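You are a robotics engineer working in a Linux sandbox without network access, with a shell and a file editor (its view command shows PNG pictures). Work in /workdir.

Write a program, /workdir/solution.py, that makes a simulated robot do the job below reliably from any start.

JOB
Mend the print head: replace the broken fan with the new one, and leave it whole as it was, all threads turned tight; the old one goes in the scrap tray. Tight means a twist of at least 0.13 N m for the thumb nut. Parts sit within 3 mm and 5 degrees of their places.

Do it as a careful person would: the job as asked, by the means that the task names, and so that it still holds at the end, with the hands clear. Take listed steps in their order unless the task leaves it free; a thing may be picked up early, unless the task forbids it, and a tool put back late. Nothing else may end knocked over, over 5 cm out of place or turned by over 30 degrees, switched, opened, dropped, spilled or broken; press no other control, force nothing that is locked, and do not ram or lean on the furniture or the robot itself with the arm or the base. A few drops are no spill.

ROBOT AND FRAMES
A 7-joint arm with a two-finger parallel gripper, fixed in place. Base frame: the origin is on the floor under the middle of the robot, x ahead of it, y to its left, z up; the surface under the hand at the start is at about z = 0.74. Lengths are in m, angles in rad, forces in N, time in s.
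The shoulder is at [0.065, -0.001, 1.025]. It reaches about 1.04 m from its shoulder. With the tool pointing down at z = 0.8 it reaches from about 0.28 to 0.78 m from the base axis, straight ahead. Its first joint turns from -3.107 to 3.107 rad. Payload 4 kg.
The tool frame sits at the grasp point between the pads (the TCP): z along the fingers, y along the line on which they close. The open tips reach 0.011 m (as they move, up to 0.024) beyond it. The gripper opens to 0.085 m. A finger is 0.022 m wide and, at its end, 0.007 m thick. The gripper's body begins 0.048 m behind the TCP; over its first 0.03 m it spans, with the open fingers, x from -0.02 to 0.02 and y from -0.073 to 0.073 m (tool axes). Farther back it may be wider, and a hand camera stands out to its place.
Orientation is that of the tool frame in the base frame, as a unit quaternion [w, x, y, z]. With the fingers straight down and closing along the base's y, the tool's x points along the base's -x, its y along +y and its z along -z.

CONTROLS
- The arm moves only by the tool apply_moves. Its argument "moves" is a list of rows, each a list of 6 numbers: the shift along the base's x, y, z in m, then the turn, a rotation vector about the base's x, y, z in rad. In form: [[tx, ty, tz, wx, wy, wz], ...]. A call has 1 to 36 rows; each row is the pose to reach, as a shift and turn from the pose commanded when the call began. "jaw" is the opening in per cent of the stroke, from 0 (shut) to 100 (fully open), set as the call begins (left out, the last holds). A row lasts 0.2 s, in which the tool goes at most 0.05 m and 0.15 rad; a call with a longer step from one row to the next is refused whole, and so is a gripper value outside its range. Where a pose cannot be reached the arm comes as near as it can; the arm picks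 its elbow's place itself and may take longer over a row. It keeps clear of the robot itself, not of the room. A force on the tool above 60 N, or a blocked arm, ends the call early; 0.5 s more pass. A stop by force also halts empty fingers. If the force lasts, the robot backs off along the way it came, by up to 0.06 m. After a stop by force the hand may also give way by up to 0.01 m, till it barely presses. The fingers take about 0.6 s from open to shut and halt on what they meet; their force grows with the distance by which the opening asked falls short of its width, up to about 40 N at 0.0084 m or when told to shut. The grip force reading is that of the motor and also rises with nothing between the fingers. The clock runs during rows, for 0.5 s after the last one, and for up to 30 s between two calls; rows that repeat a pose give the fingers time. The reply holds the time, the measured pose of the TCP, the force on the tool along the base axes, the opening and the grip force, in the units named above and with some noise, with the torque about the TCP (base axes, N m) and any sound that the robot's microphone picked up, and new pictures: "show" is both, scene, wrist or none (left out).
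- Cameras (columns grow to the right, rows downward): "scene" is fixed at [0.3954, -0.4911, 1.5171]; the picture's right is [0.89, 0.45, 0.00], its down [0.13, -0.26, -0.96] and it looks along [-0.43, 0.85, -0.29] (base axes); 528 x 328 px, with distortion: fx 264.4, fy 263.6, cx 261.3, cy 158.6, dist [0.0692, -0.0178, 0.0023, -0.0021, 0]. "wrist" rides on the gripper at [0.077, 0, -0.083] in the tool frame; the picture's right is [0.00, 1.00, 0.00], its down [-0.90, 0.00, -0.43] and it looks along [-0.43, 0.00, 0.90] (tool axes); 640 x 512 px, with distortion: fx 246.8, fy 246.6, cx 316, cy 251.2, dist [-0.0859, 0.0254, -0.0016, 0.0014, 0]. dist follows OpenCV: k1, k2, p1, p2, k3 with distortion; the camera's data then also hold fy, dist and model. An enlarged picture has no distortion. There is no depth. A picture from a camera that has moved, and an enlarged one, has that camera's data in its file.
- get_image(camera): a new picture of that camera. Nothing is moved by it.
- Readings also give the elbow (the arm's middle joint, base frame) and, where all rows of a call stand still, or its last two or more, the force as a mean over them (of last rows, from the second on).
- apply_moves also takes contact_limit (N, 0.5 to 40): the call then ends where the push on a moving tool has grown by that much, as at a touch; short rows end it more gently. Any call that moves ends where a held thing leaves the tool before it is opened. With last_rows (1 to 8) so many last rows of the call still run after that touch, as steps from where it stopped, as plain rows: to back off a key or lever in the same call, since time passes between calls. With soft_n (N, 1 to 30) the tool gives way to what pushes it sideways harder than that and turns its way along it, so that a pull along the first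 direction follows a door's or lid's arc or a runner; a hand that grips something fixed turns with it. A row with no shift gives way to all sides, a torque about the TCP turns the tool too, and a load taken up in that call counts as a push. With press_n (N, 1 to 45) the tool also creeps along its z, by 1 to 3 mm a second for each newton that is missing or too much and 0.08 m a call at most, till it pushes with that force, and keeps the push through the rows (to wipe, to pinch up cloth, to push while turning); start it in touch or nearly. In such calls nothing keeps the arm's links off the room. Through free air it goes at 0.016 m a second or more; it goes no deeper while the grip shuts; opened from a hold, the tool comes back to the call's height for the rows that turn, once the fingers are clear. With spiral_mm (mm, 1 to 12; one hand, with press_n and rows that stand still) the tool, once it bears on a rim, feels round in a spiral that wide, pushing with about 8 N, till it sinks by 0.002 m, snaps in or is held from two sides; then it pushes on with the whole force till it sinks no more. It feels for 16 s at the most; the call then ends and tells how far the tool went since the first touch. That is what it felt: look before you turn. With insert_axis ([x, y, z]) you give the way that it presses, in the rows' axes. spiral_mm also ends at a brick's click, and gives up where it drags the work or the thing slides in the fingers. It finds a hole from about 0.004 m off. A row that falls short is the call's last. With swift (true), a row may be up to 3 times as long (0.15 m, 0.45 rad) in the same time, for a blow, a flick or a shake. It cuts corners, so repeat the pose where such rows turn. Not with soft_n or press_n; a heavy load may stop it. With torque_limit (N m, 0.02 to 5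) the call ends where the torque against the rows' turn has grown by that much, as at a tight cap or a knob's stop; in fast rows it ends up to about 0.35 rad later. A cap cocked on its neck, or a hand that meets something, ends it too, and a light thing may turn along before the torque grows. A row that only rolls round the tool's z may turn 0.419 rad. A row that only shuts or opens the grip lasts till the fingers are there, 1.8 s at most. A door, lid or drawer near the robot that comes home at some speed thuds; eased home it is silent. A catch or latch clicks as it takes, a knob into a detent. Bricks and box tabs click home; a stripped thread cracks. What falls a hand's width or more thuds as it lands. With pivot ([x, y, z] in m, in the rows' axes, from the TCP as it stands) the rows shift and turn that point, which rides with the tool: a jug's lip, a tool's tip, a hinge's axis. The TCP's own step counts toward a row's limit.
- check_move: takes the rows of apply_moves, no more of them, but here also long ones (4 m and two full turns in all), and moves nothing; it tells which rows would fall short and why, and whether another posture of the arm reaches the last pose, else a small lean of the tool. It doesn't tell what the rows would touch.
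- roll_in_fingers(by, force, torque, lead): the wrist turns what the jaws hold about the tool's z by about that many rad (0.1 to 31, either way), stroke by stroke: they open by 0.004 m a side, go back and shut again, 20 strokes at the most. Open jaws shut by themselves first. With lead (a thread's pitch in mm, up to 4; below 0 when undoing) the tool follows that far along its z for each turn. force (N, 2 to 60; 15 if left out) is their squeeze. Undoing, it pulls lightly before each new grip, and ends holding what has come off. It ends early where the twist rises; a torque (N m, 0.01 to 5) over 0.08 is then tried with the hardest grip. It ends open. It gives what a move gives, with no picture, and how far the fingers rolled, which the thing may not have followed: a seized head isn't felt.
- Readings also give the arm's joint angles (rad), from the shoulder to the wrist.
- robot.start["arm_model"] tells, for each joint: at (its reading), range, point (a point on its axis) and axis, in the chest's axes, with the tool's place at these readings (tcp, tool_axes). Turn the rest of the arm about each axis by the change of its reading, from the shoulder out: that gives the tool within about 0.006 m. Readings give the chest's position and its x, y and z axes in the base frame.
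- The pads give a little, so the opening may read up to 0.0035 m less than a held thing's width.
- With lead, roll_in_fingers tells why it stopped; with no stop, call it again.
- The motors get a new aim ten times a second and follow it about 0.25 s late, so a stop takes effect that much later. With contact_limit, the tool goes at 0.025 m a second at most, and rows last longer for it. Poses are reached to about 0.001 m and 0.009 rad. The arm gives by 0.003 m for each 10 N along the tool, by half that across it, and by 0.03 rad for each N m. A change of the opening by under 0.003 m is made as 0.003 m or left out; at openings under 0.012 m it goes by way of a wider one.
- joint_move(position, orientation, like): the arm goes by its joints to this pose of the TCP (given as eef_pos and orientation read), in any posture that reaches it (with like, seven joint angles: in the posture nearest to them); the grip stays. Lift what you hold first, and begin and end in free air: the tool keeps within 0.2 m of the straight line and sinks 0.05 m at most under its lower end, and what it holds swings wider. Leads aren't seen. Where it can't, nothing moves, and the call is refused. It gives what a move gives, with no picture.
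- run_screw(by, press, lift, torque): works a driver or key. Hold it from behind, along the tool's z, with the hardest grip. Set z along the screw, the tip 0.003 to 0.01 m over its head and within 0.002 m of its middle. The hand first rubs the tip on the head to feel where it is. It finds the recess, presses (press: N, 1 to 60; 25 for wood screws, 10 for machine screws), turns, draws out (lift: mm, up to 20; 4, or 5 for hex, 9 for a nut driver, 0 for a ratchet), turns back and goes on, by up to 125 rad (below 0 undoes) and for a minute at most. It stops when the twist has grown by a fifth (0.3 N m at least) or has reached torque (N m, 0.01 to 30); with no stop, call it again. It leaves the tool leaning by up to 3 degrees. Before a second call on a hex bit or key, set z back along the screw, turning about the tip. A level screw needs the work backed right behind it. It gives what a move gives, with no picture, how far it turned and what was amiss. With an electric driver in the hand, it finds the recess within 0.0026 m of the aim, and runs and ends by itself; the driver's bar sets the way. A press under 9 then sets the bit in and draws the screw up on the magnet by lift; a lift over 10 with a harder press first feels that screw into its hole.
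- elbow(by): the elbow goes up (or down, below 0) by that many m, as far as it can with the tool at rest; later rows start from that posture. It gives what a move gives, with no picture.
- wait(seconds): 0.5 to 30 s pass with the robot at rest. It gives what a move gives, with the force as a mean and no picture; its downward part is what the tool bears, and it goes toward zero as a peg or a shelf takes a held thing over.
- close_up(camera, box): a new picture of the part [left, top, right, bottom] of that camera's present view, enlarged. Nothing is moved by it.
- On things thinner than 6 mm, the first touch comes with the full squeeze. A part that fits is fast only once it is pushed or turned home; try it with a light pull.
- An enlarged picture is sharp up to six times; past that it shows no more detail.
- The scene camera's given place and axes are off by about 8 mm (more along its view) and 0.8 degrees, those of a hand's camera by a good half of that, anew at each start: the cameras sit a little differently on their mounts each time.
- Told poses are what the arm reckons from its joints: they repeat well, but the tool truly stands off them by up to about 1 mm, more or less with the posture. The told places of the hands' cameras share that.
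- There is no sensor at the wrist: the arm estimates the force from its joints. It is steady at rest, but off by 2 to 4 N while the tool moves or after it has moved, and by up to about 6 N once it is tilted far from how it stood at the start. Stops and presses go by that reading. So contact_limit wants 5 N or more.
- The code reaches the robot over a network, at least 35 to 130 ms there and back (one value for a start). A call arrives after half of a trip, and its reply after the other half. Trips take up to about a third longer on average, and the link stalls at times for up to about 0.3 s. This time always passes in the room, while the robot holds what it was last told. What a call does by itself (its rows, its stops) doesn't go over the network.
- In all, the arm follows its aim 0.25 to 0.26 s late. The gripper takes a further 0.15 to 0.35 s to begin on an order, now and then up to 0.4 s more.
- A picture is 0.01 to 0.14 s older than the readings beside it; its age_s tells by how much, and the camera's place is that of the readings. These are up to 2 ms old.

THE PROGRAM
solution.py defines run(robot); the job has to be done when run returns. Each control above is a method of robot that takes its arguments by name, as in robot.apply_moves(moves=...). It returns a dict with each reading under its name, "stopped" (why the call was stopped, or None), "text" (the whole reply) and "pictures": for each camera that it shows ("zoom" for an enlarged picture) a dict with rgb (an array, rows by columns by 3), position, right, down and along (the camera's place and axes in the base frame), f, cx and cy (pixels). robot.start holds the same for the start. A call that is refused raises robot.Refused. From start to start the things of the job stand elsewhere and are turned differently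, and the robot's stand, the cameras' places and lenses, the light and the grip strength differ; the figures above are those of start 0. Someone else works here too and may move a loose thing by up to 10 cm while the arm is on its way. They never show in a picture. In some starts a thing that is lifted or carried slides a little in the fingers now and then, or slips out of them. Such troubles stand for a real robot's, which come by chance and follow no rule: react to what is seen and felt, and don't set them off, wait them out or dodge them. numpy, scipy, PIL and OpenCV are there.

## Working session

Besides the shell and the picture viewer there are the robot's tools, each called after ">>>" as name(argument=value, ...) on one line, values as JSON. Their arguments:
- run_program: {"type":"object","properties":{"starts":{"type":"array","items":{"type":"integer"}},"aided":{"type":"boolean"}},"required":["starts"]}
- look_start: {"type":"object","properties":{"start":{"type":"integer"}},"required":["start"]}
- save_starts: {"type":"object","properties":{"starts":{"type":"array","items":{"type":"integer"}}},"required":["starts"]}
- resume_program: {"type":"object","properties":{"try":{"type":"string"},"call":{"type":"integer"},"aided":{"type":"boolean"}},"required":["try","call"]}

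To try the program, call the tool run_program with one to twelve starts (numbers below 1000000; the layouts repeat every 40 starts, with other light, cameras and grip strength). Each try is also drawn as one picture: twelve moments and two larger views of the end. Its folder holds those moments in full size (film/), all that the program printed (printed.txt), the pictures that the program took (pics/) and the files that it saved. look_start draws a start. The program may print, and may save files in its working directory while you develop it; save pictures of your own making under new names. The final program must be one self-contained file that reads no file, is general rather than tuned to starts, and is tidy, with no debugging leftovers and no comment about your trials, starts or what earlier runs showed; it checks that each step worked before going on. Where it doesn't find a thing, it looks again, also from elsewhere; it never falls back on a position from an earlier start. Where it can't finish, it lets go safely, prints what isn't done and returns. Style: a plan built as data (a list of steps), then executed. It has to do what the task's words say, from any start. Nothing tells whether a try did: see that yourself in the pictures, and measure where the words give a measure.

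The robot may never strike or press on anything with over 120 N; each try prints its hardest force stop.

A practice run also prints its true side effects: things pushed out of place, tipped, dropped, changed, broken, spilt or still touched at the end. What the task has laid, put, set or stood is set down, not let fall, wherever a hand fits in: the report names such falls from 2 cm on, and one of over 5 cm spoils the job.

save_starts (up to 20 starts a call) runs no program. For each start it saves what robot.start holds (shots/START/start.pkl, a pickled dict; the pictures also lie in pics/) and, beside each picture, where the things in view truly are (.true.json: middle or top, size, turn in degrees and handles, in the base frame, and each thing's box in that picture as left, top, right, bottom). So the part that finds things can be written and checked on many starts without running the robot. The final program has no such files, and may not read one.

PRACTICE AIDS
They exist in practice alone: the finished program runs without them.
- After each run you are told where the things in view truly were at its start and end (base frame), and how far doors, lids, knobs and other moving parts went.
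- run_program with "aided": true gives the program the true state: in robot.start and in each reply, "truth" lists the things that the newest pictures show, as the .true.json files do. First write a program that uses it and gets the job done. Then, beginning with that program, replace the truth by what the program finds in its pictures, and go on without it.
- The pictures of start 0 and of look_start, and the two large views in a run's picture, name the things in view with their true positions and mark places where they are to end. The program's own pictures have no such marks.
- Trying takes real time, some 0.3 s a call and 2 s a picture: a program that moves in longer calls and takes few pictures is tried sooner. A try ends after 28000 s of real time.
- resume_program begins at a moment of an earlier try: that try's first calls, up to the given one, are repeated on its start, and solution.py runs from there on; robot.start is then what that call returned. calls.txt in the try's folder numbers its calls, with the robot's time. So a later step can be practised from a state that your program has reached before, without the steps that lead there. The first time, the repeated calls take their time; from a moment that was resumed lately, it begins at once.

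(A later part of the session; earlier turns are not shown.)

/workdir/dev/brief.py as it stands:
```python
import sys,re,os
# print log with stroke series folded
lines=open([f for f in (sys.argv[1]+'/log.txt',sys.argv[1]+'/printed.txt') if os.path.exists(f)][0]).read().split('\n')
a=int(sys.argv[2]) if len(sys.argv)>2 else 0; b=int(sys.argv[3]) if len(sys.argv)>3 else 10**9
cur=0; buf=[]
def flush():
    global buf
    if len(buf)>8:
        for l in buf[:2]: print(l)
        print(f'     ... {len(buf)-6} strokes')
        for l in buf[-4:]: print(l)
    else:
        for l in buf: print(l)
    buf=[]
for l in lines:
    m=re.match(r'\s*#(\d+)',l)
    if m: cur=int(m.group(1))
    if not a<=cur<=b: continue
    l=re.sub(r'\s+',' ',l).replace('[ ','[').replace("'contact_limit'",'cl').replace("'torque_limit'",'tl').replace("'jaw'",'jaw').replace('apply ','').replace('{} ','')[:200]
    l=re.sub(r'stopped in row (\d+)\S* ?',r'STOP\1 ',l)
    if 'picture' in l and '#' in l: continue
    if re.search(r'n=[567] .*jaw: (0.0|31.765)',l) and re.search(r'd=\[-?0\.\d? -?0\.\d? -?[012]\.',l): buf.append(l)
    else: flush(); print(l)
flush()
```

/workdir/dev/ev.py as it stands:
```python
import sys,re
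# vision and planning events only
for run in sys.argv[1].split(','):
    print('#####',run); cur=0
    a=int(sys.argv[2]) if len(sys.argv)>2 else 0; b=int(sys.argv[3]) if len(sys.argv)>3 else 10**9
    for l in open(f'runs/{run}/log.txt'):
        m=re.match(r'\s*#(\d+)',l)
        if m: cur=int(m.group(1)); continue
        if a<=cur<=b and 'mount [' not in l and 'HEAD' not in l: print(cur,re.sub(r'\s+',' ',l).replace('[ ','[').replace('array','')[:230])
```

```bash
cd /workdir && python3 dev/ev.py 024_start5 310 700 | grep -v glimpse | cut -c1-200
```

```text
##### 024_start5
316  fit v061 GUARD share=0.93 [-0.2 0. 58.6] yaw=-0.1 tilt=1.7 
316 == screw on the front thumb nut (t=636, call 316) 
316  grasp front nut w=19 yaw-easy=0.71 pitch=-0.00 roll=-0.00 part tilt=0.00 
318  fit v062 NUT share=0.06 [-122.5 -37.9 -0.1] yaw=-37.6 tilt=0.0 
321  fit v064 NUT share=1.00 [-319.4 115.3 -0.2] yaw=44.9 tilt=0.0 
321  grasp front nut w=19 yaw-easy=0.00 pitch=0.00 roll=-0.00 part tilt=0.00 
323  fit v065 NUT share=0.98 [-318.2 115.1 -0.2] yaw=46.4 tilt=0.0 
323  grasp front nut w=19 yaw-easy=0.03 pitch=0.00 roll=-0.00 part tilt=0.00 
332  fit v066 NUT share=1.00 [-20.3 -22.7 82.2] yaw=24.9 tilt=0.5 in hand [2.1 -0.4 -28.2] tilt=0.5 (was [-0.2 0.2 -25.9]) 
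332  fit v066 NUT share=1.00 [-20.3 -22.7 82.3] yaw=24.9 tilt=0.5 in hand [2.1 -0.4 -28.2] tilt=0.5 (was [-0.2 0.2 -25.9]) 
342  fit v067 NUT share=0.21 [-20.1 -20. 67. ] yaw=-0.0 tilt=0.0 
356  examine [71, 76, 77] NUT share=0.65 merit=47 [-17.2 -12.8 77.8] yaw=-7.0 tilt=118.4 centre=[-10.8 -11.3 74.3] | truth [(([-9.9, -12.3, 70.4]), 90), (([-100.2, 122.2, 6.3]), 0)] 
356  placed front nut [-17.2 -12.8 77.8] yaw=13.3 tilt=118.4 
356  grasp front nut w=19 yaw-easy=-1.09 pitch=-0.40 roll=0.00 part tilt=2.07 
359  fit v078 NUT share=0.80 [-11.5 -11.7 78. ] yaw=15.3 tilt=118.4 
359  placed front nut [-11.5 -11.7 78. ] yaw=15.3 tilt=118.4 
359  grasp front nut w=19 yaw-easy=-1.18 pitch=0.00 roll=-0.23 part tilt=2.07 
359  grasp front nut w=19 yaw-easy=-1.18 pitch=0.00 roll=-0.23 part tilt=2.07 
361  fit v079 NUT share=0.64 [-16.2 -14.4 78. ] yaw=18.0 tilt=118.4 
361  placed front nut [-16.2 -14.4 78. ] yaw=18.0 tilt=118.4 
361  grasp front nut w=19 yaw-easy=-1.01 pitch=-0.40 roll=-0.00 part tilt=2.07 
361  grasp front nut w=19 yaw-easy=-1.01 pitch=-0.40 roll=-0.00 part tilt=2.07 
363  fit v080 NUT share=0.80 [-9.7 -13.2 78.2] yaw=34.6 tilt=118.3 
363  placed front nut [-9.7 -13.2 78.2] yaw=34.6 tilt=118.3 
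363  grasp front nut w=19 yaw-easy=-0.71 pitch=-0.50 roll=-0.00 part tilt=2.07 
363  grasp front nut w=19 yaw-easy=-0.71 pitch=-0.50 roll=-0.00 part tilt=2.07 
365  fit v081 NUT share=0.83 [-9.8 -11.8 78.2] yaw=44.6 tilt=118.3 
365  placed front nut [-9.8 -11.8 78.2] yaw=44.6 tilt=118.3 
365  grasp front nut w=19 yaw-easy=-0.53 pitch=-0.50 roll=-0.00 part tilt=2.07 
365 >> screw on the front thumb nut: the front nut is not where it was seen 
366  grasp front nut w=19 yaw-easy=-0.53 pitch=-0.50 roll=-0.00 part tilt=2.07 
368  fit v082 NUT share=0.82 [-9.4 -11.7 78.1] yaw=50.0 tilt=118.3 
368  placed front nut [-9.4 -11.7 78.1] yaw=50.0 tilt=118.3 
368  grasp front nut w=19 yaw-easy=-0.44 pitch=-0.50 roll=-0.00 part tilt=2.07 
372  putting front nut at [-300. -64. -0.] yaw-easy=-1.23 pitch=0.60 part tilt=0.97 
375  fit v084 NUT share=0.95 [-303.6 -66.7 48.3] yaw=38.4 tilt=35.5 in hand [12.9 -0.4 -31. ] tilt=70.0 (was [7.3 -0.5 -19. ]) 
375  fit v084 NUT share=0.94 [-303.6 -66.7 48.1] yaw=38.5 tilt=35.8 in hand [13.1 -0.4 -31.1] tilt=70.3 (was [7.3 -0.5 -19. ]) 
375  putting front nut at [-300. -64. -0.] yaw-easy=-1.24 pitch=0.60 part tilt=0.62 
397  examine [86, 94, 95] NUT share=0.99 merit=110 [-304.6 -67.3 0.2] yaw=49.4 tilt=0.5 centre=[-304.5 -67.2 7.7] | truth [(([-304.2, -68.3, 6.3]), 0), (([-100.2, 122.2, 6.3]), 0)] 
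397  grasp front nut w=19 yaw-easy=-0.25 pitch=0.00 roll=0.00 part tilt=0.00 
400  fit v096 NUT share=0.03 [-305.9 -63.1 -0.1] yaw=49.8 tilt=0.0 
403  fit v098 NUT share=0.97 [-274.9 0.6 -0.1] yaw=40.3 tilt=0.0 
403  grasp front nut w=19 yaw-easy=-1.37 pitch=0.10 roll=0.00 part tilt=0.00 
405  fit v099 NUT share=1.00 [-274.7 0.2 0. ] yaw=45.6 tilt=0.0 
405  grasp front nut w=19 yaw-easy=-1.54 pitch=-0.00 roll=0.00 part tilt=0.00 
414 >> (forced drop of the front nut at [-101.1 6.9 111.3]) 
417 >> screw on the front thumb nut: the held thing left the tool 
434  examine [105, 108, 109] NUT share=0.64 merit=32 [-7.6 14. 71.1] yaw=-128.2 tilt=136.1 centre=[-5.4 9.3 65.7] | truth [(([-100.2, 122.2, 6.3]), 0)] 
434  placed front nut [-7.6 14. 71.1] yaw=-64.8 tilt=136.1 
434  grasp front nut w=19 yaw-easy=0.68 pitch=-0.30 roll=0.00 part tilt=2.38 
436  fit v110 NUT share=0.74 [5.2 13.7 71.1] yaw=-64.1 tilt=136.1 
436  placed front nut [5.2 13.7 71.1] yaw=-64.1 tilt=136.1 
436  grasp front nut w=19 yaw-easy=-2.25 pitch=-0.10 roll=0.18 part tilt=2.38 
436  grasp front nut w=19 yaw-easy=-2.25 pitch=-0.10 roll=0.18 part tilt=2.38 
439  fit v111 NUT share=0.68 [2.3 14. 71. ] yaw=-68.3 tilt=136.1 
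439  placed front nut [2.3 14. 71. ] yaw=-68.3 tilt=136.1 
439  grasp front nut w=19 yaw-easy=0.65 pitch=0.40 roll=-0.00 part tilt=2.38 
439  grasp front nut w=19 yaw-easy=0.65 pitch=0.40 roll=-0.00 part tilt=2.38 
442  fit v112 NUT share=0.45 [10.6 18. 71. ] yaw=-68.1 tilt=136.1 
457  examine [117, 121, 122] NUT share=0.63 merit=25 [1.1 -16.7 64.7] yaw=97.9 tilt=82.2 centre=[-2.1 -10. 65.8] | truth [(([-100.2, 122.2, 6.3]), 0)] 
457  placed front nut [1.1 -16.7 64.7] yaw=115.9 tilt=82.2 
457  grasp front nut w=19 yaw-easy=0.71 pitch=0.00 roll=0.00 part tilt=1.43 
459  fit v123 NUT share=0.59 [0.6 -13.7 64.7] yaw=123.2 tilt=82.2 
473  examine [129, 132, 133] NUT share=0.66 merit=33 [6.6 -0.9 68.1] yaw=-3.0 tilt=85.3 centre=[14. -1.9 68.7] | truth [(([-100.2, 122.2, 6.3]), 0)] 
473  placed front nut [6.6 -0.9 68.1] yaw=-8.1 tilt=85.3 
473  grasp front nut w=19 yaw-easy=-1.42 pitch=-0.20 roll=0.00 part tilt=1.49 
476  fit v134 NUT share=0.73 [5.9 -2.4 68.2] yaw=-13.3 tilt=85.3 
476  placed front nut [5.9 -2.4 68.2] yaw=-13.3 tilt=85.3 
476  grasp front nut w=19 yaw-easy=-1.51 pitch=-0.30 roll=0.00 part tilt=1.49 
483 >> screw on the front thumb nut: the front nut did not come up in the fingers 
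497  examine [141, 142, 143] NUT share=0.57 merit=27 [4.5 -4. 70. ] yaw=40.6 tilt=82.6 centre=[9.9 -9.2 71. ] | truth [(([-100.2, 122.2, 6.3]), 0)] 
503  examine [140, 144, 145] NUT share=0.59 merit=31 [4.4 -4. 70.2] yaw=16.3 tilt=82.2 centre=[9.6 -9.2 71.3] | truth [(([-100.2, 122.2, 6.3]), 0)] 
509  examine [138, 146, 147] NUT share=0.61 merit=28 [-20.5 6.2 65.6] yaw=-98.4 tilt=95.2 centre=[-13.8 3. 64.9] | truth [(([-100.2, 122.2, 6.3]), 0)] 
509  placed front nut [-20.5 6.2 65.6] yaw=-24.9 tilt=95.2 
509  grasp front nut w=19 yaw-easy=-1.77 pitch=-0.60 roll=0.00 part tilt=1.66 
512  fit v148 NUT share=0.43 [-21. 3. 65.6] yaw=-23.6 tilt=95.2 
527  examine [154, 158, 159] NUT share=0.60 merit=24 [-6.1 -17.5 70.1] yaw=74.9 tilt=96.7 centre=[-4. -10.3 69.2] | truth [(([-100.2, 122.2, 6.3]), 0)] 
533  examine [155, 160, 161] NUT share=0.65 merit=28 [9.3 19.1 63.9] yaw=66.2 tilt=88.5 centre=[6.4 12.2 64.1] | truth [(([-100.2, 122.2, 6.3]), 0)] 
533  placed front nut [9.3 19.1 63.9] yaw=-112.8 tilt=88.5 
533  grasp front nut w=19 yaw-easy=-0.14 pitch=0.00 roll=0.00 part tilt=1.54 
535  fit v162 NUT share=0.62 [19.7 22. 64. ] yaw=-119.5 tilt=88.5 
535  placed front nut [19.7 22. 64. ] yaw=-119.5 tilt=88.5 
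535  grasp front nut w=19 yaw-easy=-0.24 pitch=-0.30 roll=0.00 part tilt=1.54 
535  grasp front nut w=19 yaw-easy=-0.24 pitch=-0.30 roll=0.00 part tilt=1.54 
537  fit v163 NUT share=0.60 [19.6 24.7 64. ] yaw=-130.0 tilt=88.5 
537  placed front nut [19.6 24.7 64. ] yaw=-130.0 tilt=88.5 
537  grasp front nut w=19 yaw-easy=-0.43 pitch=0.60 roll=0.00 part tilt=1.54 
537  grasp front nut w=19 yaw-easy=-0.43 pitch=0.60 roll=0.00 part tilt=1.54 
539  fit v164 NUT share=0.74 [15.2 13.6 64.1] yaw=-141.4 tilt=88.5 
539  placed front nut [15.2 13.6 64.1] yaw=-141.4 tilt=88.5 
539  grasp front nut w=19 yaw-easy=-0.64 pitch=0.70 roll=0.00 part tilt=1.54 
539  grasp front nut w=19 yaw-easy=-0.64 pitch=0.70 roll=0.00 part tilt=1.54 
542  fit v165 NUT share=0.65 [14.7 12.8 64.1] yaw=-137.6 tilt=88.5 
542  placed front nut [14.7 12.8 64.1] yaw=-137.6 tilt=88.5 
542  grasp front nut w=19 yaw-easy=-0.57 pitch=0.60 roll=0.00 part tilt=1.54 
547 >> screw on the front thumb nut: the front nut did not come up in the fingers 
564  examine [170, 175, 176] NUT share=0.53 merit=16 [-3.3 -19.2 60.3] yaw=67.2 tilt=82.3 centre=[-1.7 -12. 61.3] | truth [(([-100.2, 122.2, 6.3]), 0)] 
571  examine [171, 177, 178] NUT share=0.66 merit=37 [9. 18.7 65.3] yaw=61.2 tilt=80.6 centre=[5.7 12.1 66.5] | truth [(([-100.2, 122.2, 6.3]), 0)] 
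571  placed front nut [9. 18.7 65.3] yaw=-116.8 tilt=80.6 
571  grasp front nut w=19 yaw-easy=-0.21 pitch=0.00 roll=0.00 part tilt=1.41 
573  fit v179 NUT share=0.50 [16. 21.4 65.3] yaw=-110.7 tilt=80.6 
586  examine [184, 187, 188] NUT share=0.64 merit=25 [-7.7 -18.3 60.4] yaw=66.3 tilt=89.3 centre=[-4.7 -11.4 60.5] | truth [(([-100.2, 122.2, 6.3]), 0)] 
586  placed front nut [-7.7 -18.3 60.4] yaw=66.7 tilt=89.3 
586  grasp front nut w=19 yaw-easy=-0.15 pitch=0.00 roll=0.00 part tilt=1.56 
588  fit v189 NUT share=0.54 [-10.3 -14.3 60.4] yaw=73.0 tilt=89.3 
600  examine [194, 196, 197] NUT share=0.64 merit=28 [14.5 -10.7 67.8] yaw=-100.1 tilt=124.5 centre=[9.7 -6.8 63.6] | truth [(([-100.2, 122.2, 6.3]), 0)] 
600  placed front nut [14.5 -10.7 67.8] yaw=140.5 tilt=124.5 
600  grasp front nut w=19 yaw-easy=1.14 pitch=-0.80 roll=0.00 part tilt=2.17 
602  fit v198 NUT share=0.50 [20.8 -21.6 67.9] yaw=144.1 tilt=124.5 
617  examine [206, 208, 209] NUT share=0.69 merit=27 [-12.6 -14.9 60. ] yaw=54.5 tilt=89.1 centre=[-8.3 -8.8 60.1] | truth [(([-100.2, 122.2, 6.3]), 0)] 
617  placed front nut [-12.6 -14.9 60. ] yaw=54.6 tilt=89.1 
617  grasp front nut w=19 yaw-easy=-0.37 pitch=0.00 roll=0.00 part tilt=1.56 
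619  fit v210 NUT share=0.58 [-9.5 -16.2 60. ] yaw=55.5 tilt=89.1 
631  examine [215, 217, 218] NUT share=0.75 merit=38 [16.8 -6.8 67.8] yaw=-50.2 tilt=124.8 centre=[11.2 -4.1 63.5] | truth [(([-100.2, 122.2, 6.3]), 0)] 
631  placed front nut [16.8 -6.8 67.8] yaw=155.0 tilt=124.8 
631  grasp front nut w=19 yaw-easy=1.40 pitch=-0.80 roll=0.00 part tilt=2.18 
633  fit v219 NUT share=0.00 [20.3 -12.1 67.8] yaw=155.0 tilt=124.8 
633 >> screw on the front thumb nut: the front nut is not where it was seen 
649  examine [227, 229, 230] NUT share=0.61 merit=32 [11.5 -2.7 60.4] yaw=42.6 tilt=2.6 centre=[11.5 -3. 67.9] | truth [(([-100.2, 122.2, 6.3]), 0)] 
649  grasp front nut w=19 yaw-easy=2.06 pitch=0.10 roll=0.00 part tilt=0.00 
651  fit v231 NUT share=0.58 [11. -12.2 60.3] yaw=41.1 tilt=0.0 
655  fit v233 NUT share=0.45 [-16.8 -19.8 -0. ] yaw=45.5 tilt=0.0 
656  fit v234 NUT share=0.48 [-242.5 -19.9 -0.1] yaw=45.7 tilt=0.0 
657  fit v235 NUT share=0.47 [7. -20. 0.] yaw=48.0 tilt=0.0 
675  examine [237, 245, 246] NUT share=0.56 merit=28 [9.6 -6.4 78.5] yaw=170.5 tilt=135.0 centre=[10. -11.7 73.2] | truth [] 
681  examine [241, 247, 248] NUT share=0.73 merit=51 [-9.9 -11.7 72.4] yaw=33.4 tilt=133.3 centre=[-5.6 -8.3 67.3] | truth [] 
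681  placed front nut [-9.9 -11.7 72.4] yaw=38.8 tilt=133.3 
681  grasp front nut w=19 yaw-easy=-0.64 pitch=0.00 roll=0.00 part tilt=2.33 
683  fit v249 NUT share=0.82 [-10.6 -9.3 72.4] yaw=39.6 tilt=133.3 
683  placed front nut [-10.6 -9.3 72.4] yaw=39.6 tilt=133.3 
683  grasp front nut w=19 yaw-easy=-0.63 pitch=0.00 roll=0.00 part tilt=2.33 
691 >> screw on the front thumb nut: the front nut did not come up in the fingers 
```

```bash
cd /workdir && python3 dev/ev.py 024_start8 158 335 | grep -v glimpse | cut -c1-200;  python3 dev/ev.py 024_start8 490 560 | grep -v glimpse | cut -c1-200
```

```text
##### 024_start8
159  putting rear nut at [-120. -28. -0.] yaw-easy=-1.06 pitch=0.00 part tilt=0.00 
160 >> (forced drop of the rear nut at [-0.1 13.4 86.2]) 
163 >> take off the rear thumb nut: the held thing left the tool 
178  examine [20, 27, 28] NUT share=0.99 merit=102 [1.2 36.6 57.8] yaw=-24.0 tilt=89.7 centre=[-5.6 39.8 57.8] | truth [(([-118.8, 29.1, 7. ]), 0), (([-5. , 40.3, 58. ]), 90)] 
178  placed rear nut [1.2 36.6 57.8] yaw=155.0 tilt=89.7 
178  grasp rear nut w=13 yaw-easy=-0.35 pitch=-0.50 roll=-0.01 part tilt=1.56 
181  fit v029 NUT share=0.81 [3.4 41.6 57.3] yaw=154.2 tilt=89.7 
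181  placed rear nut [3.4 41.6 57.3] yaw=154.2 tilt=89.7 
181  grasp rear nut w=13 yaw-easy=-0.37 pitch=0.10 roll=-0.01 part tilt=1.56 
181  grasp rear nut w=13 yaw-easy=-0.37 pitch=0.10 roll=-0.01 part tilt=1.56 
183  fit v030 NUT share=1.00 [1.2 37.1 57.6] yaw=155.3 tilt=89.7 
183  placed rear nut [1.2 37.1 57.6] yaw=155.3 tilt=89.7 
183  grasp rear nut w=13 yaw-easy=-0.35 pitch=-0.50 roll=-0.01 part tilt=1.56 
183  grasp rear nut w=13 yaw-easy=-0.35 pitch=-0.50 roll=-0.01 part tilt=1.56 
185  fit v031 NUT share=0.81 [2.7 41.2 57. ] yaw=154.5 tilt=89.6 
185  placed rear nut [2.7 41.2 57. ] yaw=154.5 tilt=89.6 
185  grasp rear nut w=13 yaw-easy=-0.37 pitch=0.30 roll=-0.01 part tilt=1.56 
185  grasp rear nut w=13 yaw-easy=-0.37 pitch=0.30 roll=-0.01 part tilt=1.56 
187  fit v032 NUT share=1.00 [0.9 37. 57.4] yaw=155.6 tilt=89.7 
187  placed rear nut [0.9 37. 57.4] yaw=155.6 tilt=89.7 
187  grasp rear nut w=13 yaw-easy=-0.34 pitch=-0.50 roll=-0.01 part tilt=1.56 
187  grasp rear nut w=13 yaw-easy=-0.34 pitch=-0.50 roll=-0.01 part tilt=1.56 
189  fit v033 NUT share=0.65 [0.4 41.7 57.3] yaw=146.8 tilt=89.7 
189  placed rear nut [0.4 41.7 57.3] yaw=146.8 tilt=89.7 
189  grasp rear nut w=13 yaw-easy=-0.51 pitch=0.30 roll=-0.01 part tilt=1.56 
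189 >> take off the rear thumb nut: the rear nut is not where it was seen 
190  grasp rear nut w=13 yaw-easy=-0.51 pitch=0.30 roll=-0.01 part tilt=1.56 
192  fit v034 NUT share=1.00 [0.9 36.8 57.7] yaw=155.5 tilt=89.7 
192  placed rear nut [0.9 36.8 57.7] yaw=155.5 tilt=89.7 
192  grasp rear nut w=13 yaw-easy=-0.35 pitch=-0.50 roll=-0.01 part tilt=1.57 
192  grasp rear nut w=13 yaw-easy=-0.35 pitch=-0.50 roll=-0.01 part tilt=1.57 
194  fit v035 NUT share=0.83 [2.9 41.2 57.2] yaw=154.6 tilt=89.7 
194  placed rear nut [2.9 41.2 57.2] yaw=154.6 tilt=89.7 
194  grasp rear nut w=13 yaw-easy=-0.37 pitch=0.30 roll=-0.01 part tilt=1.56 
194  grasp rear nut w=13 yaw-easy=-0.37 pitch=0.30 roll=-0.01 part tilt=1.56 
196  fit v036 NUT share=1.00 [1.1 36.8 57.6] yaw=155.5 tilt=89.7 
196  placed rear nut [1.1 36.8 57.6] yaw=155.5 tilt=89.7 
196  grasp rear nut w=13 yaw-easy=-0.35 pitch=-0.50 roll=-0.01 part tilt=1.57 
196  grasp rear nut w=13 yaw-easy=-0.35 pitch=-0.50 roll=-0.01 part tilt=1.57 
198  fit v037 NUT share=0.75 [3.1 41.3 57.3] yaw=154.8 tilt=89.7 
198  placed rear nut [3.1 41.3 57.3] yaw=154.8 tilt=89.7 
198  grasp rear nut w=13 yaw-easy=-0.37 pitch=0.30 roll=-0.01 part tilt=1.57 
198  grasp rear nut w=13 yaw-easy=-0.37 pitch=0.30 roll=-0.01 part tilt=1.57 
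200  fit v038 NUT share=1.00 [1. 36.8 57.7] yaw=155.5 tilt=89.7 
200  placed rear nut [1. 36.8 57.7] yaw=155.5 tilt=89.7 
200  grasp rear nut w=13 yaw-easy=-0.35 pitch=-0.50 roll=-0.01 part tilt=1.57 
200 >> take off the rear thumb nut: the rear nut is not where it was seen 
201  grasp rear nut w=13 yaw-easy=-0.35 pitch=-0.50 roll=-0.01 part tilt=1.57 
203  fit v039 NUT share=0.83 [2.9 41.3 57.1] yaw=154.7 tilt=89.7 
203  placed rear nut [2.9 41.3 57.1] yaw=154.7 tilt=89.7 
203  grasp rear nut w=13 yaw-easy=-0.37 pitch=0.30 roll=-0.01 part tilt=1.56 
203  grasp rear nut w=13 yaw-easy=-0.37 pitch=0.30 roll=-0.01 part tilt=1.56 
205  fit v040 NUT share=1.00 [1.1 36.9 57.5] yaw=155.5 tilt=89.7 
205  placed rear nut [1.1 36.9 57.5] yaw=155.5 tilt=89.7 
205  grasp rear nut w=13 yaw-easy=-0.35 pitch=-0.50 roll=-0.01 part tilt=1.57 
205  grasp rear nut w=13 yaw-easy=-0.35 pitch=-0.50 roll=-0.01 part tilt=1.57 
207  fit v041 NUT share=0.83 [3. 41.4 57. ] yaw=154.8 tilt=89.7 
207  placed rear nut [3. 41.4 57. ] yaw=154.8 tilt=89.7 
207  grasp rear nut w=13 yaw-easy=-0.37 pitch=0.30 roll=-0.01 part tilt=1.56 
207  grasp rear nut w=13 yaw-easy=-0.37 pitch=0.30 roll=-0.01 part tilt=1.56 
209  fit v042 NUT share=1.00 [1.1 36.6 57.4] yaw=155.4 tilt=89.7 
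209  placed rear nut [1.1 36.6 57.4] yaw=155.4 tilt=89.7 
209  grasp rear nut w=13 yaw-easy=-0.35 pitch=-0.50 roll=-0.01 part tilt=1.57 
209  grasp rear nut w=13 yaw-easy=-0.35 pitch=-0.50 roll=-0.01 part tilt=1.57 
211  fit v043 NUT share=0.81 [2.9 41.6 57. ] yaw=155.0 tilt=89.7 
211  placed rear nut [2.9 41.6 57. ] yaw=155.0 tilt=89.7 
211  grasp rear nut w=13 yaw-easy=-0.36 pitch=0.00 roll=-0.01 part tilt=1.56 
211 >> take off the rear thumb nut: the rear nut is not where it was seen 
212  grasp rear nut w=13 yaw-easy=-0.36 pitch=0.00 roll=-0.01 part tilt=1.56 
214  fit v044 NUT share=1.00 [1. 36.9 57.4] yaw=155.2 tilt=89.7 
214  placed rear nut [1. 36.9 57.4] yaw=155.2 tilt=89.7 
214  grasp rear nut w=13 yaw-easy=-0.35 pitch=-0.50 roll=-0.01 part tilt=1.56 
214  grasp rear nut w=13 yaw-easy=-0.35 pitch=-0.50 roll=-0.01 part tilt=1.56 
216  fit v045 NUT share=0.81 [3.1 41.3 56.9] yaw=154.8 tilt=89.7 
216  placed rear nut [3.1 41.3 56.9] yaw=154.8 tilt=89.7 
216  grasp rear nut w=13 yaw-easy=-0.37 pitch=0.30 roll=-0.01 part tilt=1.56 
216  grasp rear nut w=13 yaw-easy=-0.37 pitch=0.30 roll=-0.01 part tilt=1.56 
218  fit v046 NUT share=1.00 [1. 36.6 57.3] yaw=155.5 tilt=89.7 
218  placed rear nut [1. 36.6 57.3] yaw=155.5 tilt=89.7 
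218  grasp rear nut w=13 yaw-easy=-0.34 pitch=-0.50 roll=-0.01 part tilt=1.56 
218  grasp rear nut w=13 yaw-easy=-0.34 pitch=-0.50 roll=-0.01 part tilt=1.56 
220  fit v047 NUT share=0.83 [2.9 40.8 56.8] yaw=154.7 tilt=89.7 
220  placed rear nut [2.9 40.8 56.8] yaw=154.7 tilt=89.7 
220  grasp rear nut w=13 yaw-easy=-0.37 pitch=0.30 roll=-0.01 part tilt=1.56 
220  grasp rear nut w=13 yaw-easy=-0.37 pitch=0.30 roll=-0.01 part tilt=1.56 
222  fit v048 NUT share=1.00 [1. 37. 57.3] yaw=155.5 tilt=89.7 
222  placed rear nut [1. 37. 57.3] yaw=155.5 tilt=89.7 
222  grasp rear nut w=13 yaw-easy=-0.36 pitch=0.20 roll=-0.01 part tilt=1.57 
226  putting rear nut at [-184. 80. 0.] yaw-easy=-0.23 pitch=0.00 part tilt=1.57 
229  fit v050 NUT share=1.00 [-177.2 81.3 67.2] yaw=179.3 tilt=90.6 in hand [4.3 5.6 -17.4] tilt=90.8 (was [5.5 6.4 -19.9]) 
229  fit v050 NUT share=1.00 [-177.1 79.7 65.1] yaw=178.2 tilt=88.8 in hand [5.9 5.7 -19.5] tilt=88.9 (was [5.5 6.4 -19.9]) 
229  putting rear nut at [-184. 80. 0.] yaw-easy=-0.23 pitch=0.00 part tilt=1.58 
248  examine [52, 59, 60] NUT share=0.97 merit=105 [-176.2 76.6 10.6] yaw=0.4 tilt=89.8 centre=[-183.7 76.6 10.6] | truth [(([-118.8, 29.1, 7. ]), 0), (([-182.6, 76.9, 11. ]), 90)] 
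248  placed rear nut [-176.2 76.6 10.6] yaw=-179.9 tilt=89.8 
248  grasp rear nut w=19 yaw-easy=1.32 pitch=-0.40 roll=0.00 part tilt=1.57 
251  fit v061 NUT share=0.00 [-171.9 84.6 10.6] yaw=-179.9 tilt=89.8 
265  examine [63, 70, 71] NUT share=1.00 merit=103 [-195.2 133. 10. ] yaw=-16.0 tilt=89.7 centre=[-202.4 135.3 10.1] | truth [(([-118.8, 29.1, 7. ]), 0), (([-202. , 135.5, 10.9]), 90)] 
265  placed rear nut [-195.2 133. 10. ] yaw=162.6 tilt=89.7 
265  grasp rear nut w=13 yaw-easy=-0.56 pitch=0.50 roll=-0.01 part tilt=1.57 
267  fit v072 NUT share=1.00 [-195.7 133.1 10.5] yaw=163.0 tilt=89.7 
267  placed rear nut [-195.7 133.1 10.5] yaw=163.0 tilt=89.7 
267  grasp rear nut w=13 yaw-easy=-0.55 pitch=0.50 roll=-0.01 part tilt=1.57 
271  putting rear nut at [-184. 80. 0.] yaw-easy=-0.24 pitch=0.00 part tilt=1.57 
275  fit v074 NUT share=0.97 [-177. 81.5 66.3] yaw=179.7 tilt=90.1 in hand [-0.9 5.5 -18.8] tilt=90.1 (was [1.1 6.6 -20.4]) 
275  fit v074 NUT share=0.95 [-177. 81.3 66.1] yaw=179.7 tilt=90.1 in hand [-0.7 5.5 -18.9] tilt=90.1 (was [1.1 6.6 -20.4]) 
275  putting rear nut at [-184. 80. 0.] yaw-easy=-0.23 pitch=0.00 part tilt=1.57 
294  examine [76, 83, 84] NUT share=0.97 merit=106 [-176.1 79.6 10. ] yaw=0.1 tilt=89.6 centre=[-183.6 79.7 10. ] | truth [(([-118.8, 29.1, 7. ]), 0), (([-182.6, 79.7, 11. ]), 90)] 
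294  placed rear nut [-176.1 79.6 10. ] yaw=179.7 tilt=89.6 
294  grasp rear nut w=19 yaw-easy=1.32 pitch=-0.40 roll=0.00 part tilt=1.56 
297  fit v085 NUT share=0.98 [-175.4 79.5 9.8] yaw=180.0 tilt=89.6 
297  placed rear nut [-175.4 79.5 9.8] yaw=180.0 tilt=89.6 
297  grasp rear nut w=19 yaw-easy=1.32 pitch=-0.40 roll=0.00 part tilt=1.56 
303  putting rear nut at [-184. 80. 0.] yaw-easy=1.59 pitch=1.00 part tilt=0.16 
306  fit v087 NUT share=1.00 [-182.8 81.4 59.9] yaw=-166.7 tilt=8.9 in hand [7.3 -0.1 -23.3] tilt=66.1 (was [6.6 -1.1 -22.6]) 
306  fit v087 NUT share=1.00 [-182.8 81.4 60. ] yaw=-166.7 tilt=8.9 in hand [7.3 -0.1 -23.2] tilt=66.0 (was [6.6 -1.1 -22.6]) 
306  putting rear nut at [-184. 80. 0.] yaw-easy=1.59 pitch=1.00 part tilt=0.15 
313  fit v088 NUT share=0.95 [-179.5 80.4 3.1] yaw=-168.2 tilt=0.0 
313  grasp rear nut w=19 yaw-easy=-0.28 pitch=-0.00 roll=-0.00 part tilt=0.00 
315  fit v089 NUT share=0.95 [-181.2 81.7 2.7] yaw=-169.9 tilt=0.0 
315  grasp rear nut w=19 yaw-easy=-0.32 pitch=-0.00 roll=-0.00 part tilt=0.00 
319  putting rear nut at [-120. -28. -0.] yaw-easy=0.74 pitch=-0.00 part tilt=0.00 
323  fit v091 NUT share=1.00 [-118.4 -30.5 49.8] yaw=-113.8 tilt=0.6 in hand [2.9 -0.6 -30.7] tilt=0.6 (was [0.2 -0.6 -25.7]) 
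323  fit v091 NUT share=1.00 [-118.5 -30.4 49.9] yaw=-113.8 tilt=0.5 in hand [2.8 -0.6 -30.6] tilt=0.5 (was [0.2 -0.6 -25.7]) 
323  putting rear nut at [-120. -28. -0.] yaw-easy=0.44 pitch=0.01 part tilt=0.00 
330  fit v092 NUT share=1.00 [-121.7 -27. -0. ] yaw=-129.2 tilt=0.0 
330 >> take off the rear thumb nut: the rear nut does not come to lie flat 
331 == take off the fan guard (t=659, call 331) 
333  fit v093 GUARD share=0.95 [-0.3 -0.7 58.3] yaw=0.0 tilt=0.6 
##### 024_start8
499  fit v154 GUARD share=0.84 [-0.7 -1.1 79.5] yaw=0.2 tilt=1.2 in hand [2.1 -0.6 -34.6] tilt=1.1 (was [0.4 -1.3 -29.3]) 
499  fit v154 GUARD share=0.85 [-0.8 -1.2 79.3] yaw=0.2 tilt=1.2 in hand [2.2 -0.6 -34.8] tilt=1.1 (was [0.4 -1.3 -29.3]) 
507  fit v155 GUARD share=0.92 [0.3 -0.4 58.1] yaw=-0.0 tilt=0.5 
507 == screw on the front thumb nut (t=942, call 507) 
507  grasp front nut w=19 yaw-easy=0.69 pitch=-0.00 roll=0.00 part tilt=0.00 
509  fit v156 NUT share=0.98 [-119.1 29.7 0.1] yaw=-41.1 tilt=0.1 
509  grasp front nut w=19 yaw-easy=0.71 pitch=-0.00 roll=0.00 part tilt=0.00 
515  fit v157 NUT share=1.00 [-18.8 -22. 82.9] yaw=-94.8 tilt=0.7 in hand [2.4 -0.3 -28. ] tilt=0.5 (was [0.4 -1.1 -26. ]) 
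515  fit v157 NUT share=1.00 [-18.8 -21.9 83. ] yaw=-94.9 tilt=0.7 in hand [2.3 -0.3 -28. ] tilt=0.5 (was [0.4 -1.1 -26. ]) 
521 >> screw on the front thumb nut: the front nut does not catch the thread 
524  fit v158 NUT share=1.00 [-19.9 -20. 84.8] yaw=-94.8 tilt=0.3 in hand [2.7 -0.5 -27.5] tilt=0.9 (was [2.4 -0.3 -28. ]) 
524  fit v158 NUT share=1.00 [-19.9 -20. 84.9] yaw=-94.9 tilt=0.3 in hand [2.6 -0.5 -27.5] tilt=0.9 (was [2.4 -0.3 -28. ]) 
534  fit v159 NUT share=0.97 [-20. -20. 68.1] yaw=0.0 tilt=0.2 
```

```bash
cd /workdir && python3 dev/brief.py runs/024_start5 323 343 | cut -c1-260; echo; python3 dev/brief.py runs/024_start8 509 535 | cut -c1-260; echo; python3 dev/brief.py runs/024_start6 575 598 | cut -c1-260
```

```text
 fit v065 NUT share=0.98 [-318.2 115.1 -0.2] yaw=46.4 tilt=0.0
 grasp front nut w=19 yaw-easy=0.03 pitch=0.00 roll=-0.00 part tilt=0.00
 #324 650s n=7 d=[0.8 -1.2 -27.9] {cl: 12} -> [-317.9 115.7 45.6] w=27.6 F=[-1.1, 0.9, 0.2] Tz=0.01 j3=-0.1 j5=0.1 j6=1.3 j7=0.0 
 #325 651s n=2 d=[-0.2 -0.1 0. ] {cl: 12} -> [-318.4 114.8 45.3] w=27.6 F=[-0.7, 1.2, 0.6] Tz=0.0 j3=-0.1 j5=0.1 j6=1.3 j7=0.0 
 #326 652s n=2 d=[0.2 0. 0.2] {cl: 12} -> [-317.7 115.7 45.5] w=27.6 F=[-0.6, 1.3, -0.2] Tz=0.04 j3=-0.1 j5=0.1 j6=1.2 j7=0.0 
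 #327 653s n=2 d=[-0.2 -0.1 0.1] {cl: 12} -> [-318.4 114.7 45.7] w=27.6 F=[-0.7, 1.4, -0.2] Tz=0.13 j3=-0.1 j5=0.1 j6=1.2 j7=0.0 
 #328 655s n=6 d=[-0. 0. -20.] {cl: 8} -> [-318.3 114.7 25.5] w=27.6 F=[0.9, 1.1, 0.5] Tz=0.18 j3=-0.1 j5=0.1 j6=1.2 j7=0.0 
 #329 657s n=2 d=[0. 0. 0.] {jaw: 0.0} -> [-318.2 114.8 25.7] w=19.2 F=[0.7, 1.1, 0.6] Tz=0.19 j3=-0.1 j5=0.1 j6=1.2 j7=0.0 
 #330 658s n=4 d=[0. 0. 10.] {cl: 20} -> [-318. 115. 35.8] w=19.2 F=[-0.5, 0.4, -0.8] Tz=0.04 j3=-0.1 j5=0.1 j6=1.2 j7=0.0 
 #331 662s n=16 d=[115.7 -306.2 74.7] -> [-19.6 -20.8 110.5] w=19.2 F=[-0.7, 0.9, 0.0] Tz=0.13 j3=-0.0 j5=0.0 j6=1.0 j7=0.1 
 fit v066 NUT share=1.00 [-20.3 -22.7 82.2] yaw=24.9 tilt=0.5 in hand [2.1 -0.4 -28.2] tilt=0.5 (was [-0.2 0.2 -25.9])
 fit v066 NUT share=1.00 [-20.3 -22.7 82.3] yaw=24.9 tilt=0.5 in hand [2.1 -0.4 -28.2] tilt=0.5 (was [-0.2 0.2 -25.9])
 #333 663s n=3 d=[1.9 1.4 -5.6] {cl: 12} -> [-19.2 -17.3 105.2] w=19.2 F=[-0.1, 0.9, -0.4] Tz=0.13 j3=-0.0 j5=0.0 j6=1.0 j7=0.1 
 #334 664s n=2 d=[-0.3 -0.1 -0.1] {cl: 12} -> [-19.5 -18.1 105.6] w=19.2 F=[0.2, 1.0, -0.9] Tz=-0.01 j3=-0.0 j5=0.0 j6=0.9 j7=0.1 
 #335 666s n=6 d=[0. 0. -13.4] {cl: 6} -> [-19.5 -18. 95.9] w=19.2 F=[-0.7, 1.1, -0.7] Tz=0.16 j3=-0.0 j5=0.0 j6=0.9 j7=0.1 STOP6 the force on the tool changed by as much a 
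 #336 669s n=12 d=[-0.4 -2.6 -0.8] -> [-18. -19.7 96.1] w=19.2 F=[0.0, 1.9, 1.7] Tz=0.26 j3=0.3 j5=-0.3 j6=1.0 j7=-1.0 
 #337 670s n=2 d=[0. 0. 2.5] -> [-18.2 -19.8 97.1] w=19.2 F=[-1.4, 1.2, -0.9] Tz=0.13 j3=0.3 j5=-0.3 j6=1.0 j7=-1.0 
 #338 671s n=1 d=[0. 0. -2.5] -> [-18.2 -19.6 96. ] w=19.2 F=[-1.1, 1.0, 0.7] Tz=0.12 j3=0.3 j5=-0.3 j6=1.0 j7=-1.0 
 #339 673s n=2 d=[0. 0. 0.] {jaw: np.float64(32.235)} -> [-18.2 -19.5 94.9] w=28.1 F=[-1.2, 1.8, -1.7] Tz=0.07 j3=0.3 j5=-0.3 j6=1.0 j7=-1.0 
 #340 674s n=5 d=[-0.2 0.4 48. ] -> [-17.8 -19.8 142.9] w=28.1 F=[-0.8, 1.8, -0.5] Tz=0.04 j3=0.3 j5=-0.2 j6=1.1 j7=-1.1 
 #341 678s n=13 d=[-1.2 1.2 -1.8] {jaw: np.float64(32.235)} -> [-20.1 -20. 140.7] w=28.1 F=[0.0, 2.1, -0.7] Tz=0.21 j3=-0.1 j5=0.0 j6=1.0 j7=0.2 
 fit v067 NUT share=0.21 [-20.1 -20. 67. ] yaw=-0.0 tilt=0.0
 #343 680s n=3 d=[-34. -21.1 79. ] {jaw: 100.0} -> [-29.3 -58.8 220.1] w=85.2 F=[0.0, 0.9, -0.9] Tz=0.25 j3=-0.0 j5=0.0 j6=1.2 j7=0.0 

 fit v156 NUT share=0.98 [-119.1 29.7 0.1] yaw=-41.1 tilt=0.1
 grasp front nut w=19 yaw-easy=0.71 pitch=-0.00 roll=0.00 part tilt=0.00
 #510 948s n=7 d=[0.4 1.2 -27.8] {cl: 12} -> [-118.5 30.3 46. ] w=27.2 F=[-0.3, -1.8, 0.4] Tz=0.08 j3=-0.3 j5=0.3 j6=0.8 j7=0.5 
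 #511 950s n=5 d=[0. -0. -20.] {cl: 8} -> [-118.8 30.8 26. ] w=27.2 F=[-0.2, -0.3, 0.4] Tz=0.16 j3=-0.3 j5=0.3 j6=0.8 j7=0.5 
 #512 951s n=2 d=[0. 0. 0.] {jaw: 0.0} -> [-118.8 30.8 26.1] w=19.2 F=[-0.2, -0.3, 0.6] Tz=0.16 j3=-0.3 j5=0.3 j6=0.8 j7=0.5 
 #513 953s n=4 d=[0. 0. 10.] {cl: 20} -> [-118.8 30.1 36.1] w=19.2 F=[-0.9, -1.1, -1.0] Tz=0.13 j3=-0.3 j5=0.3 j6=0.8 j7=0.5 
 #514 956s n=12 d=[34.7 -106. 74.7] -> [-18.5 -19.7 111. ] w=19.2 F=[-0.4, -0.8, -0.9] Tz=0.2 j3=-0.1 j5=0.1 j6=0.8 j7=-0.1 
 fit v157 NUT share=1.00 [-18.8 -22. 82.9] yaw=-94.8 tilt=0.7 in hand [2.4 -0.3 -28. ] tilt=0.5 (was [0.4 -1.1 -26. ])
 fit v157 NUT share=1.00 [-18.8 -21.9 83. ] yaw=-94.9 tilt=0.7 in hand [2.3 -0.3 -28. ] tilt=0.5 (was [0.4 -1.1 -26. ])
 #516 957s n=3 d=[0.8 1.7 -6.1] {cl: 12} -> [-19.3 -17.9 104.8] w=19.2 F=[-0.5, -0.4, 0.6] Tz=0.19 j3=-0.1 j5=0.0 j6=0.8 j7=-0.1 
 #517 959s n=6 d=[0. 0. -13.4] {cl: 6} -> [-19.2 -18.3 96.1] w=19.2 F=[-0.9, -1.3, 0.3] Tz=0.19 j3=-0.1 j5=0.0 j6=0.8 j7=-0.1 STOP6 the force on the tool changed by as much a 
 #518 962s n=12 d=[-0.9 -2.3 -0.8] -> [-18.4 -20. 95.8] w=19.2 F=[-0.1, -0.7, 0.7] Tz=0.24 j3=0.3 j5=-0.3 j6=0.8 j7=-1.2 
 #519 963s n=2 d=[0. 0. 2.5] -> [-18.5 -19.9 97.6] w=19.2 F=[-0.2, -1.0, -0.8] Tz=0.19 j3=0.3 j5=-0.3 j6=0.8 j7=-1.2 
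 #520 964s n=1 d=[0. 0. -2.5] -> [-18.6 -20.1 95.5] w=19.2 F=[-0.1, -0.5, 0.2] Tz=0.18 j3=0.3 j5=-0.3 j6=0.8 j7=-1.2 
 #521 965s n=5 d=[0. 0. 12.] {cl: 12} -> [-18.6 -20.4 107.7] w=19.2 F=[-0.3, -1.1, -1.5] Tz=0.08 j3=0.3 j5=-0.2 j6=0.8 j7=-1.2 
>> screw on the front thumb nut: the front nut does not catch the thread
 #522 966s n=3 d=[-0.3 -0. 20. ] -> [-18.4 -20.4 127.5] w=19.2 F=[-0.2, -1.7, 0.0] Tz=0.09 j3=0.3 j5=-0.2 j6=0.9 j7=-1.2 
 #523 970s n=13 d=[1.3 2.7 -14.5] -> [-19. -17.6 112.4] w=19.2 F=[-0.1, -0.3, 0.0] Tz=0.16 j3=-0.1 j5=0.0 j6=0.8 j7=-0.1 
 fit v158 NUT share=1.00 [-19.9 -20. 84.8] yaw=-94.8 tilt=0.3 in hand [2.7 -0.5 -27.5] tilt=0.9 (was [2.4 -0.3 -28. ])
 fit v158 NUT share=1.00 [-19.9 -20. 84.9] yaw=-94.9 tilt=0.3 in hand [2.6 -0.5 -27.5] tilt=0.9 (was [2.4 -0.3 -28. ])
 #525 971s n=3 d=[0.2 -0.1 -8.4] {cl: 12} -> [-19.1 -17.6 104.5] w=19.2 F=[-0.1, -1.0, 0.1] Tz=0.2 j3=-0.1 j5=0.0 j6=0.8 j7=-0.1 
 #526 973s n=6 d=[0. 0. -13.4] {cl: 6} -> [-19.1 -17. 96.1] w=19.2 F=[-0.7, -1.0, 0.2] Tz=0.27 j3=-0.1 j5=0.0 j6=0.8 j7=-0.1 STOP6 the force on the tool changed by as much a 
 #527 982s n=3 d=[0. 0. 0.] {'press_n': 6, 'spiral_mm': 3} -> [-19.3 -20.2 93.2] w=19.2 F=[1.0, -0.2, -0.3] Tz=0.09 j3=-0.1 j5=0.1 j6=0.8 j7=-0.1 STOP3 it sank and bears again, or is held 
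 #528 985s n=12 d=[-0.9 0.2 -0.8] -> [-19.8 -19.9 93. ] w=19.2 F=[1.7, 1.4, 3.5] Tz=0.28 j3=0.3 j5=-0.3 j6=0.8 j7=-1.2 
 #529 986s n=2 d=[0. 0. 2.5] -> [-19.8 -19.9 93. ] w=19.2 F=[3.0, 2.6, -2.0] Tz=0.29 j3=0.3 j5=-0.3 j6=0.8 j7=-1.2 
 #530 987s n=1 d=[0. 0. -2.5] -> [-19.8 -19.9 93. ] w=19.2 F=[1.8, 1.4, 3.7] Tz=0.28 j3=0.3 j5=-0.3 j6=0.8 j7=-1.2 
 #531 988s n=2 d=[0. 0. 0.] {jaw: np.float64(32.235)} -> [-19.8 -19.9 92.9] w=28.0 F=[0.6, -0.8, 0.8] Tz=0.26 j3=0.3 j5=-0.3 j6=0.8 j7=-1.2 
 #532 990s n=5 d=[-0.8 0.6 48. ] -> [-21.4 -20.9 140.2] w=28.0 F=[-0.1, -0.4, -0.8] Tz=0.05 j3=0.4 j5=-0.2 j6=0.9 j7=-1.3 
 #533 993s n=13 d=[1.9 -0.7 0.9] {jaw: np.float64(32.235)} -> [-19.1 -19.9 141.4] w=28.0 F=[-0.3, -0.6, -0.1] Tz=0.17 j3=-0.1 j5=0.0 j6=0.9 j7=0.0 
 fit v159 NUT share=0.97 [-20. -20. 68.1] yaw=0.0 tilt=0.2
 #535 995s n=3 d=[-0.1 0. -27.3] {jaw: np.float64(32.235)} -> [-19.2 -20.4 113.7] w=28.0 F=[0.3, -1.1, 0.7] Tz=0.14 j3=-0.0 j5=0.0 j6=0.8 j7=-0.0 

 #575 1054s n=2 d=[0. 0. 0.] {jaw: 0.0} -> [-109.3 121.2 25.8] w=20.8 F=[-1.8, 0.1, 1.2] Tz=0.1 j3=-0.1 j5=0.1 j6=1.2 j7=1.0 
 #576 1055s n=4 d=[0. 0. 10.] {cl: 20} -> [-109.4 120.9 35.8] w=20.5 F=[-1.4, 0.9, 0.1] Tz=-0.01 j3=-0.1 j5=0.1 j6=1.2 j7=1.0 
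 #577 1059s n=16 d=[20.5 -162. 74.8] -> [19.2 20. 111.1] w=20.5 F=[-1.3, -0.4, -0.2] Tz=0.08 j3=0.2 j5=-0.1 j6=1.0 j7=0.1 
 fit v153 NUT share=0.89 [20. 17.9 86.2] yaw=-35.3 tilt=1.5 in hand [2.3 0.9 -24.9] tilt=1.0 (was [0.5 0.7 -26. ])
 fit v153 NUT share=0.87 [20. 17.8 86.2] yaw=-35.3 tilt=1.3 in hand [2.3 0.9 -24.9] tilt=0.8 (was [0.5 0.7 -26. ])
 #579 1060s n=3 d=[1.9 1.4 -9.3] {cl: 12} -> [19.6 22.4 101.3] w=20.5 F=[-1.0, 0.5, 1.6] Tz=0.18 j3=0.2 j5=-0.2 j6=1.0 j7=0.2 
 #580 1062s n=6 d=[0. 0. -13.4] {cl: 6} -> [20.2 23.4 92.6] w=20.8 F=[-1.2, 0.4, 2.6] Tz=0.16 j3=0.2 j5=-0.2 j6=1.0 j7=0.2 STOP6 the force on the tool changed by as much a 
 #581 1065s n=12 d=[0.2 -4.4 -0.8] -> [23.6 20.5 92.3] w=20.8 F=[-2.6, 0.3, 3.8] Tz=0.11 j3=0.5 j5=-0.4 j6=1.0 j7=-1.0 
 #582 1066s n=2 d=[0. 0. 2.5] -> [23. 20.4 94. ] w=20.8 F=[-1.7, -0.4, 0.9] Tz=0.16 j3=0.5 j5=-0.4 j6=1.0 j7=-1.0 
 #583 1067s n=1 d=[0. 0. -2.5] -> [23.2 20.7 92.5] w=20.8 F=[-3.9, 0.3, 1.3] Tz=0.07 j3=0.5 j5=-0.4 j6=1.0 j7=-1.0 
 #584 1069s n=5 d=[0. 0. 12.] {cl: 12} -> [23.4 20.3 103.6] w=20.8 F=[-1.5, -0.1, 0.0] Tz=-0.02 j3=0.5 j5=-0.4 j6=1.1 j7=-1.0 
>> screw on the rear thumb nut: the rear nut does not catch the thread
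 #585 1070s n=4 d=[-0.2 -0.3 20. ] -> [23.7 20. 123.9] w=20.8 F=[0.4, 0.0, 1.5] Tz=0.02 j3=0.5 j5=-0.4 j6=1.1 j7=-1.0 
 #586 1071s elbow n=1 d=[0. 0. 0.] {'by': 0.4} -> [23.8 20. 123.4] w=20.8 F=[-1.8, 1.0, 1.0] Tz=0.01 j3=0.4 j5=-0.4 j6=1.1 j7=-1.1 
 #587 1075s n=13 d=[-1.1 4.8 -13.9] -> [19.3 22.7 109.4] w=20.8 F=[-1.7, 0.6, 0.3] Tz=0.05 j3=0.1 j5=-0.1 j6=1.1 j7=0.1 
 fit v154 NUT share=0.81 [19.1 19.1 85. ] yaw=-35.8 tilt=2.8 in hand [3.3 0.4 -24.5] tilt=1.9 (was [2.3 0.9 -24.9])
 fit v154 NUT share=0.81 [19.1 19.2 85. ] yaw=-35.8 tilt=2.4 in hand [3.2 0.4 -24.4] tilt=1.4 (was [2.3 0.9 -24.9])
 #589 1076s n=3 d=[-0. -0.2 -8.2] {cl: 12} -> [19.2 22.2 101.8] w=20.8 F=[1.2, 0.1, 1.0] Tz=0.13 j3=0.1 j5=-0.0 j6=1.0 j7=0.1 
 #590 1077s n=2 d=[0.2 -0. -0.2] {cl: 12} -> [19.1 22.2 100.9] w=20.8 F=[-1.0, 0.3, 0.4] Tz=0.13 j3=0.1 j5=-0.0 j6=1.0 j7=0.1 
 #591 1078s n=2 d=[0.2 -0.1 0.1] {cl: 12} -> [20.3 22.6 101. ] w=20.8 F=[-0.6, -1.1, 1.1] Tz=0.08 j3=0.1 j5=-0.0 j6=1.0 j7=0.1 
 #592 1079s n=2 d=[-0.2 0.2 0.1] {cl: 12} -> [20.2 22.5 100.9] w=20.8 F=[-0.6, -0.8, 1.1] Tz=0.09 j3=0.1 j5=-0.0 j6=1.0 j7=0.1 
 #593 1081s n=6 d=[0. 0. -13.4] {cl: 6} -> [19.4 22.5 92.7] w=20.8 F=[-3.4, -0.3, 2.2] Tz=0.07 j3=0.1 j5=-0.0 j6=0.9 j7=0.1 STOP6 the force on the tool changed by as much a 
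 #594 1095s n=3 d=[0. 0. 0.] {'press_n': 6, 'spiral_mm': 3} -> [20.6 20. 87.8] w=18.9 F=[-1.2, 0.6, 1.8] Tz=0.05 j3=0.0 j5=-0.0 j6=0.9 j7=0.1 STOP3 it sank and bears again, or is held from
 #595 1098s n=12 d=[-0.8 -0. -0.8] -> [20.4 19.9 88. ] w=18.9 F=[-1.6, 1.3, 2.6] Tz=0.13 j3=0.4 j5=-0.3 j6=1.0 j7=-1.1 
 #596 1099s n=2 d=[0. 0. 2.5] -> [20.1 19.3 89.2] w=18.9 F=[-1.0, 0.9, 0.2] Tz=0.11 j3=0.4 j5=-0.3 j6=1.0 j7=-1.1 
 #597 1100s n=1 d=[0. 0. -2.5] -> [20.1 19.4 88.1] w=18.9 F=[-1.5, 1.1, 1.2] Tz=0.11 j3=0.4 j5=-0.3 j6=1.0 j7=-1.1 
 #598 1101s n=2 d=[0. 0. 0.] {jaw: np.float64(32.235)} -> [20.2 19.8 87.3] w=27.5 F=[-1.2, 0.3, 1.6] Tz=0.09 j3=0.4 j5=-0.3 j6=1.0 j7=-1.1 
```

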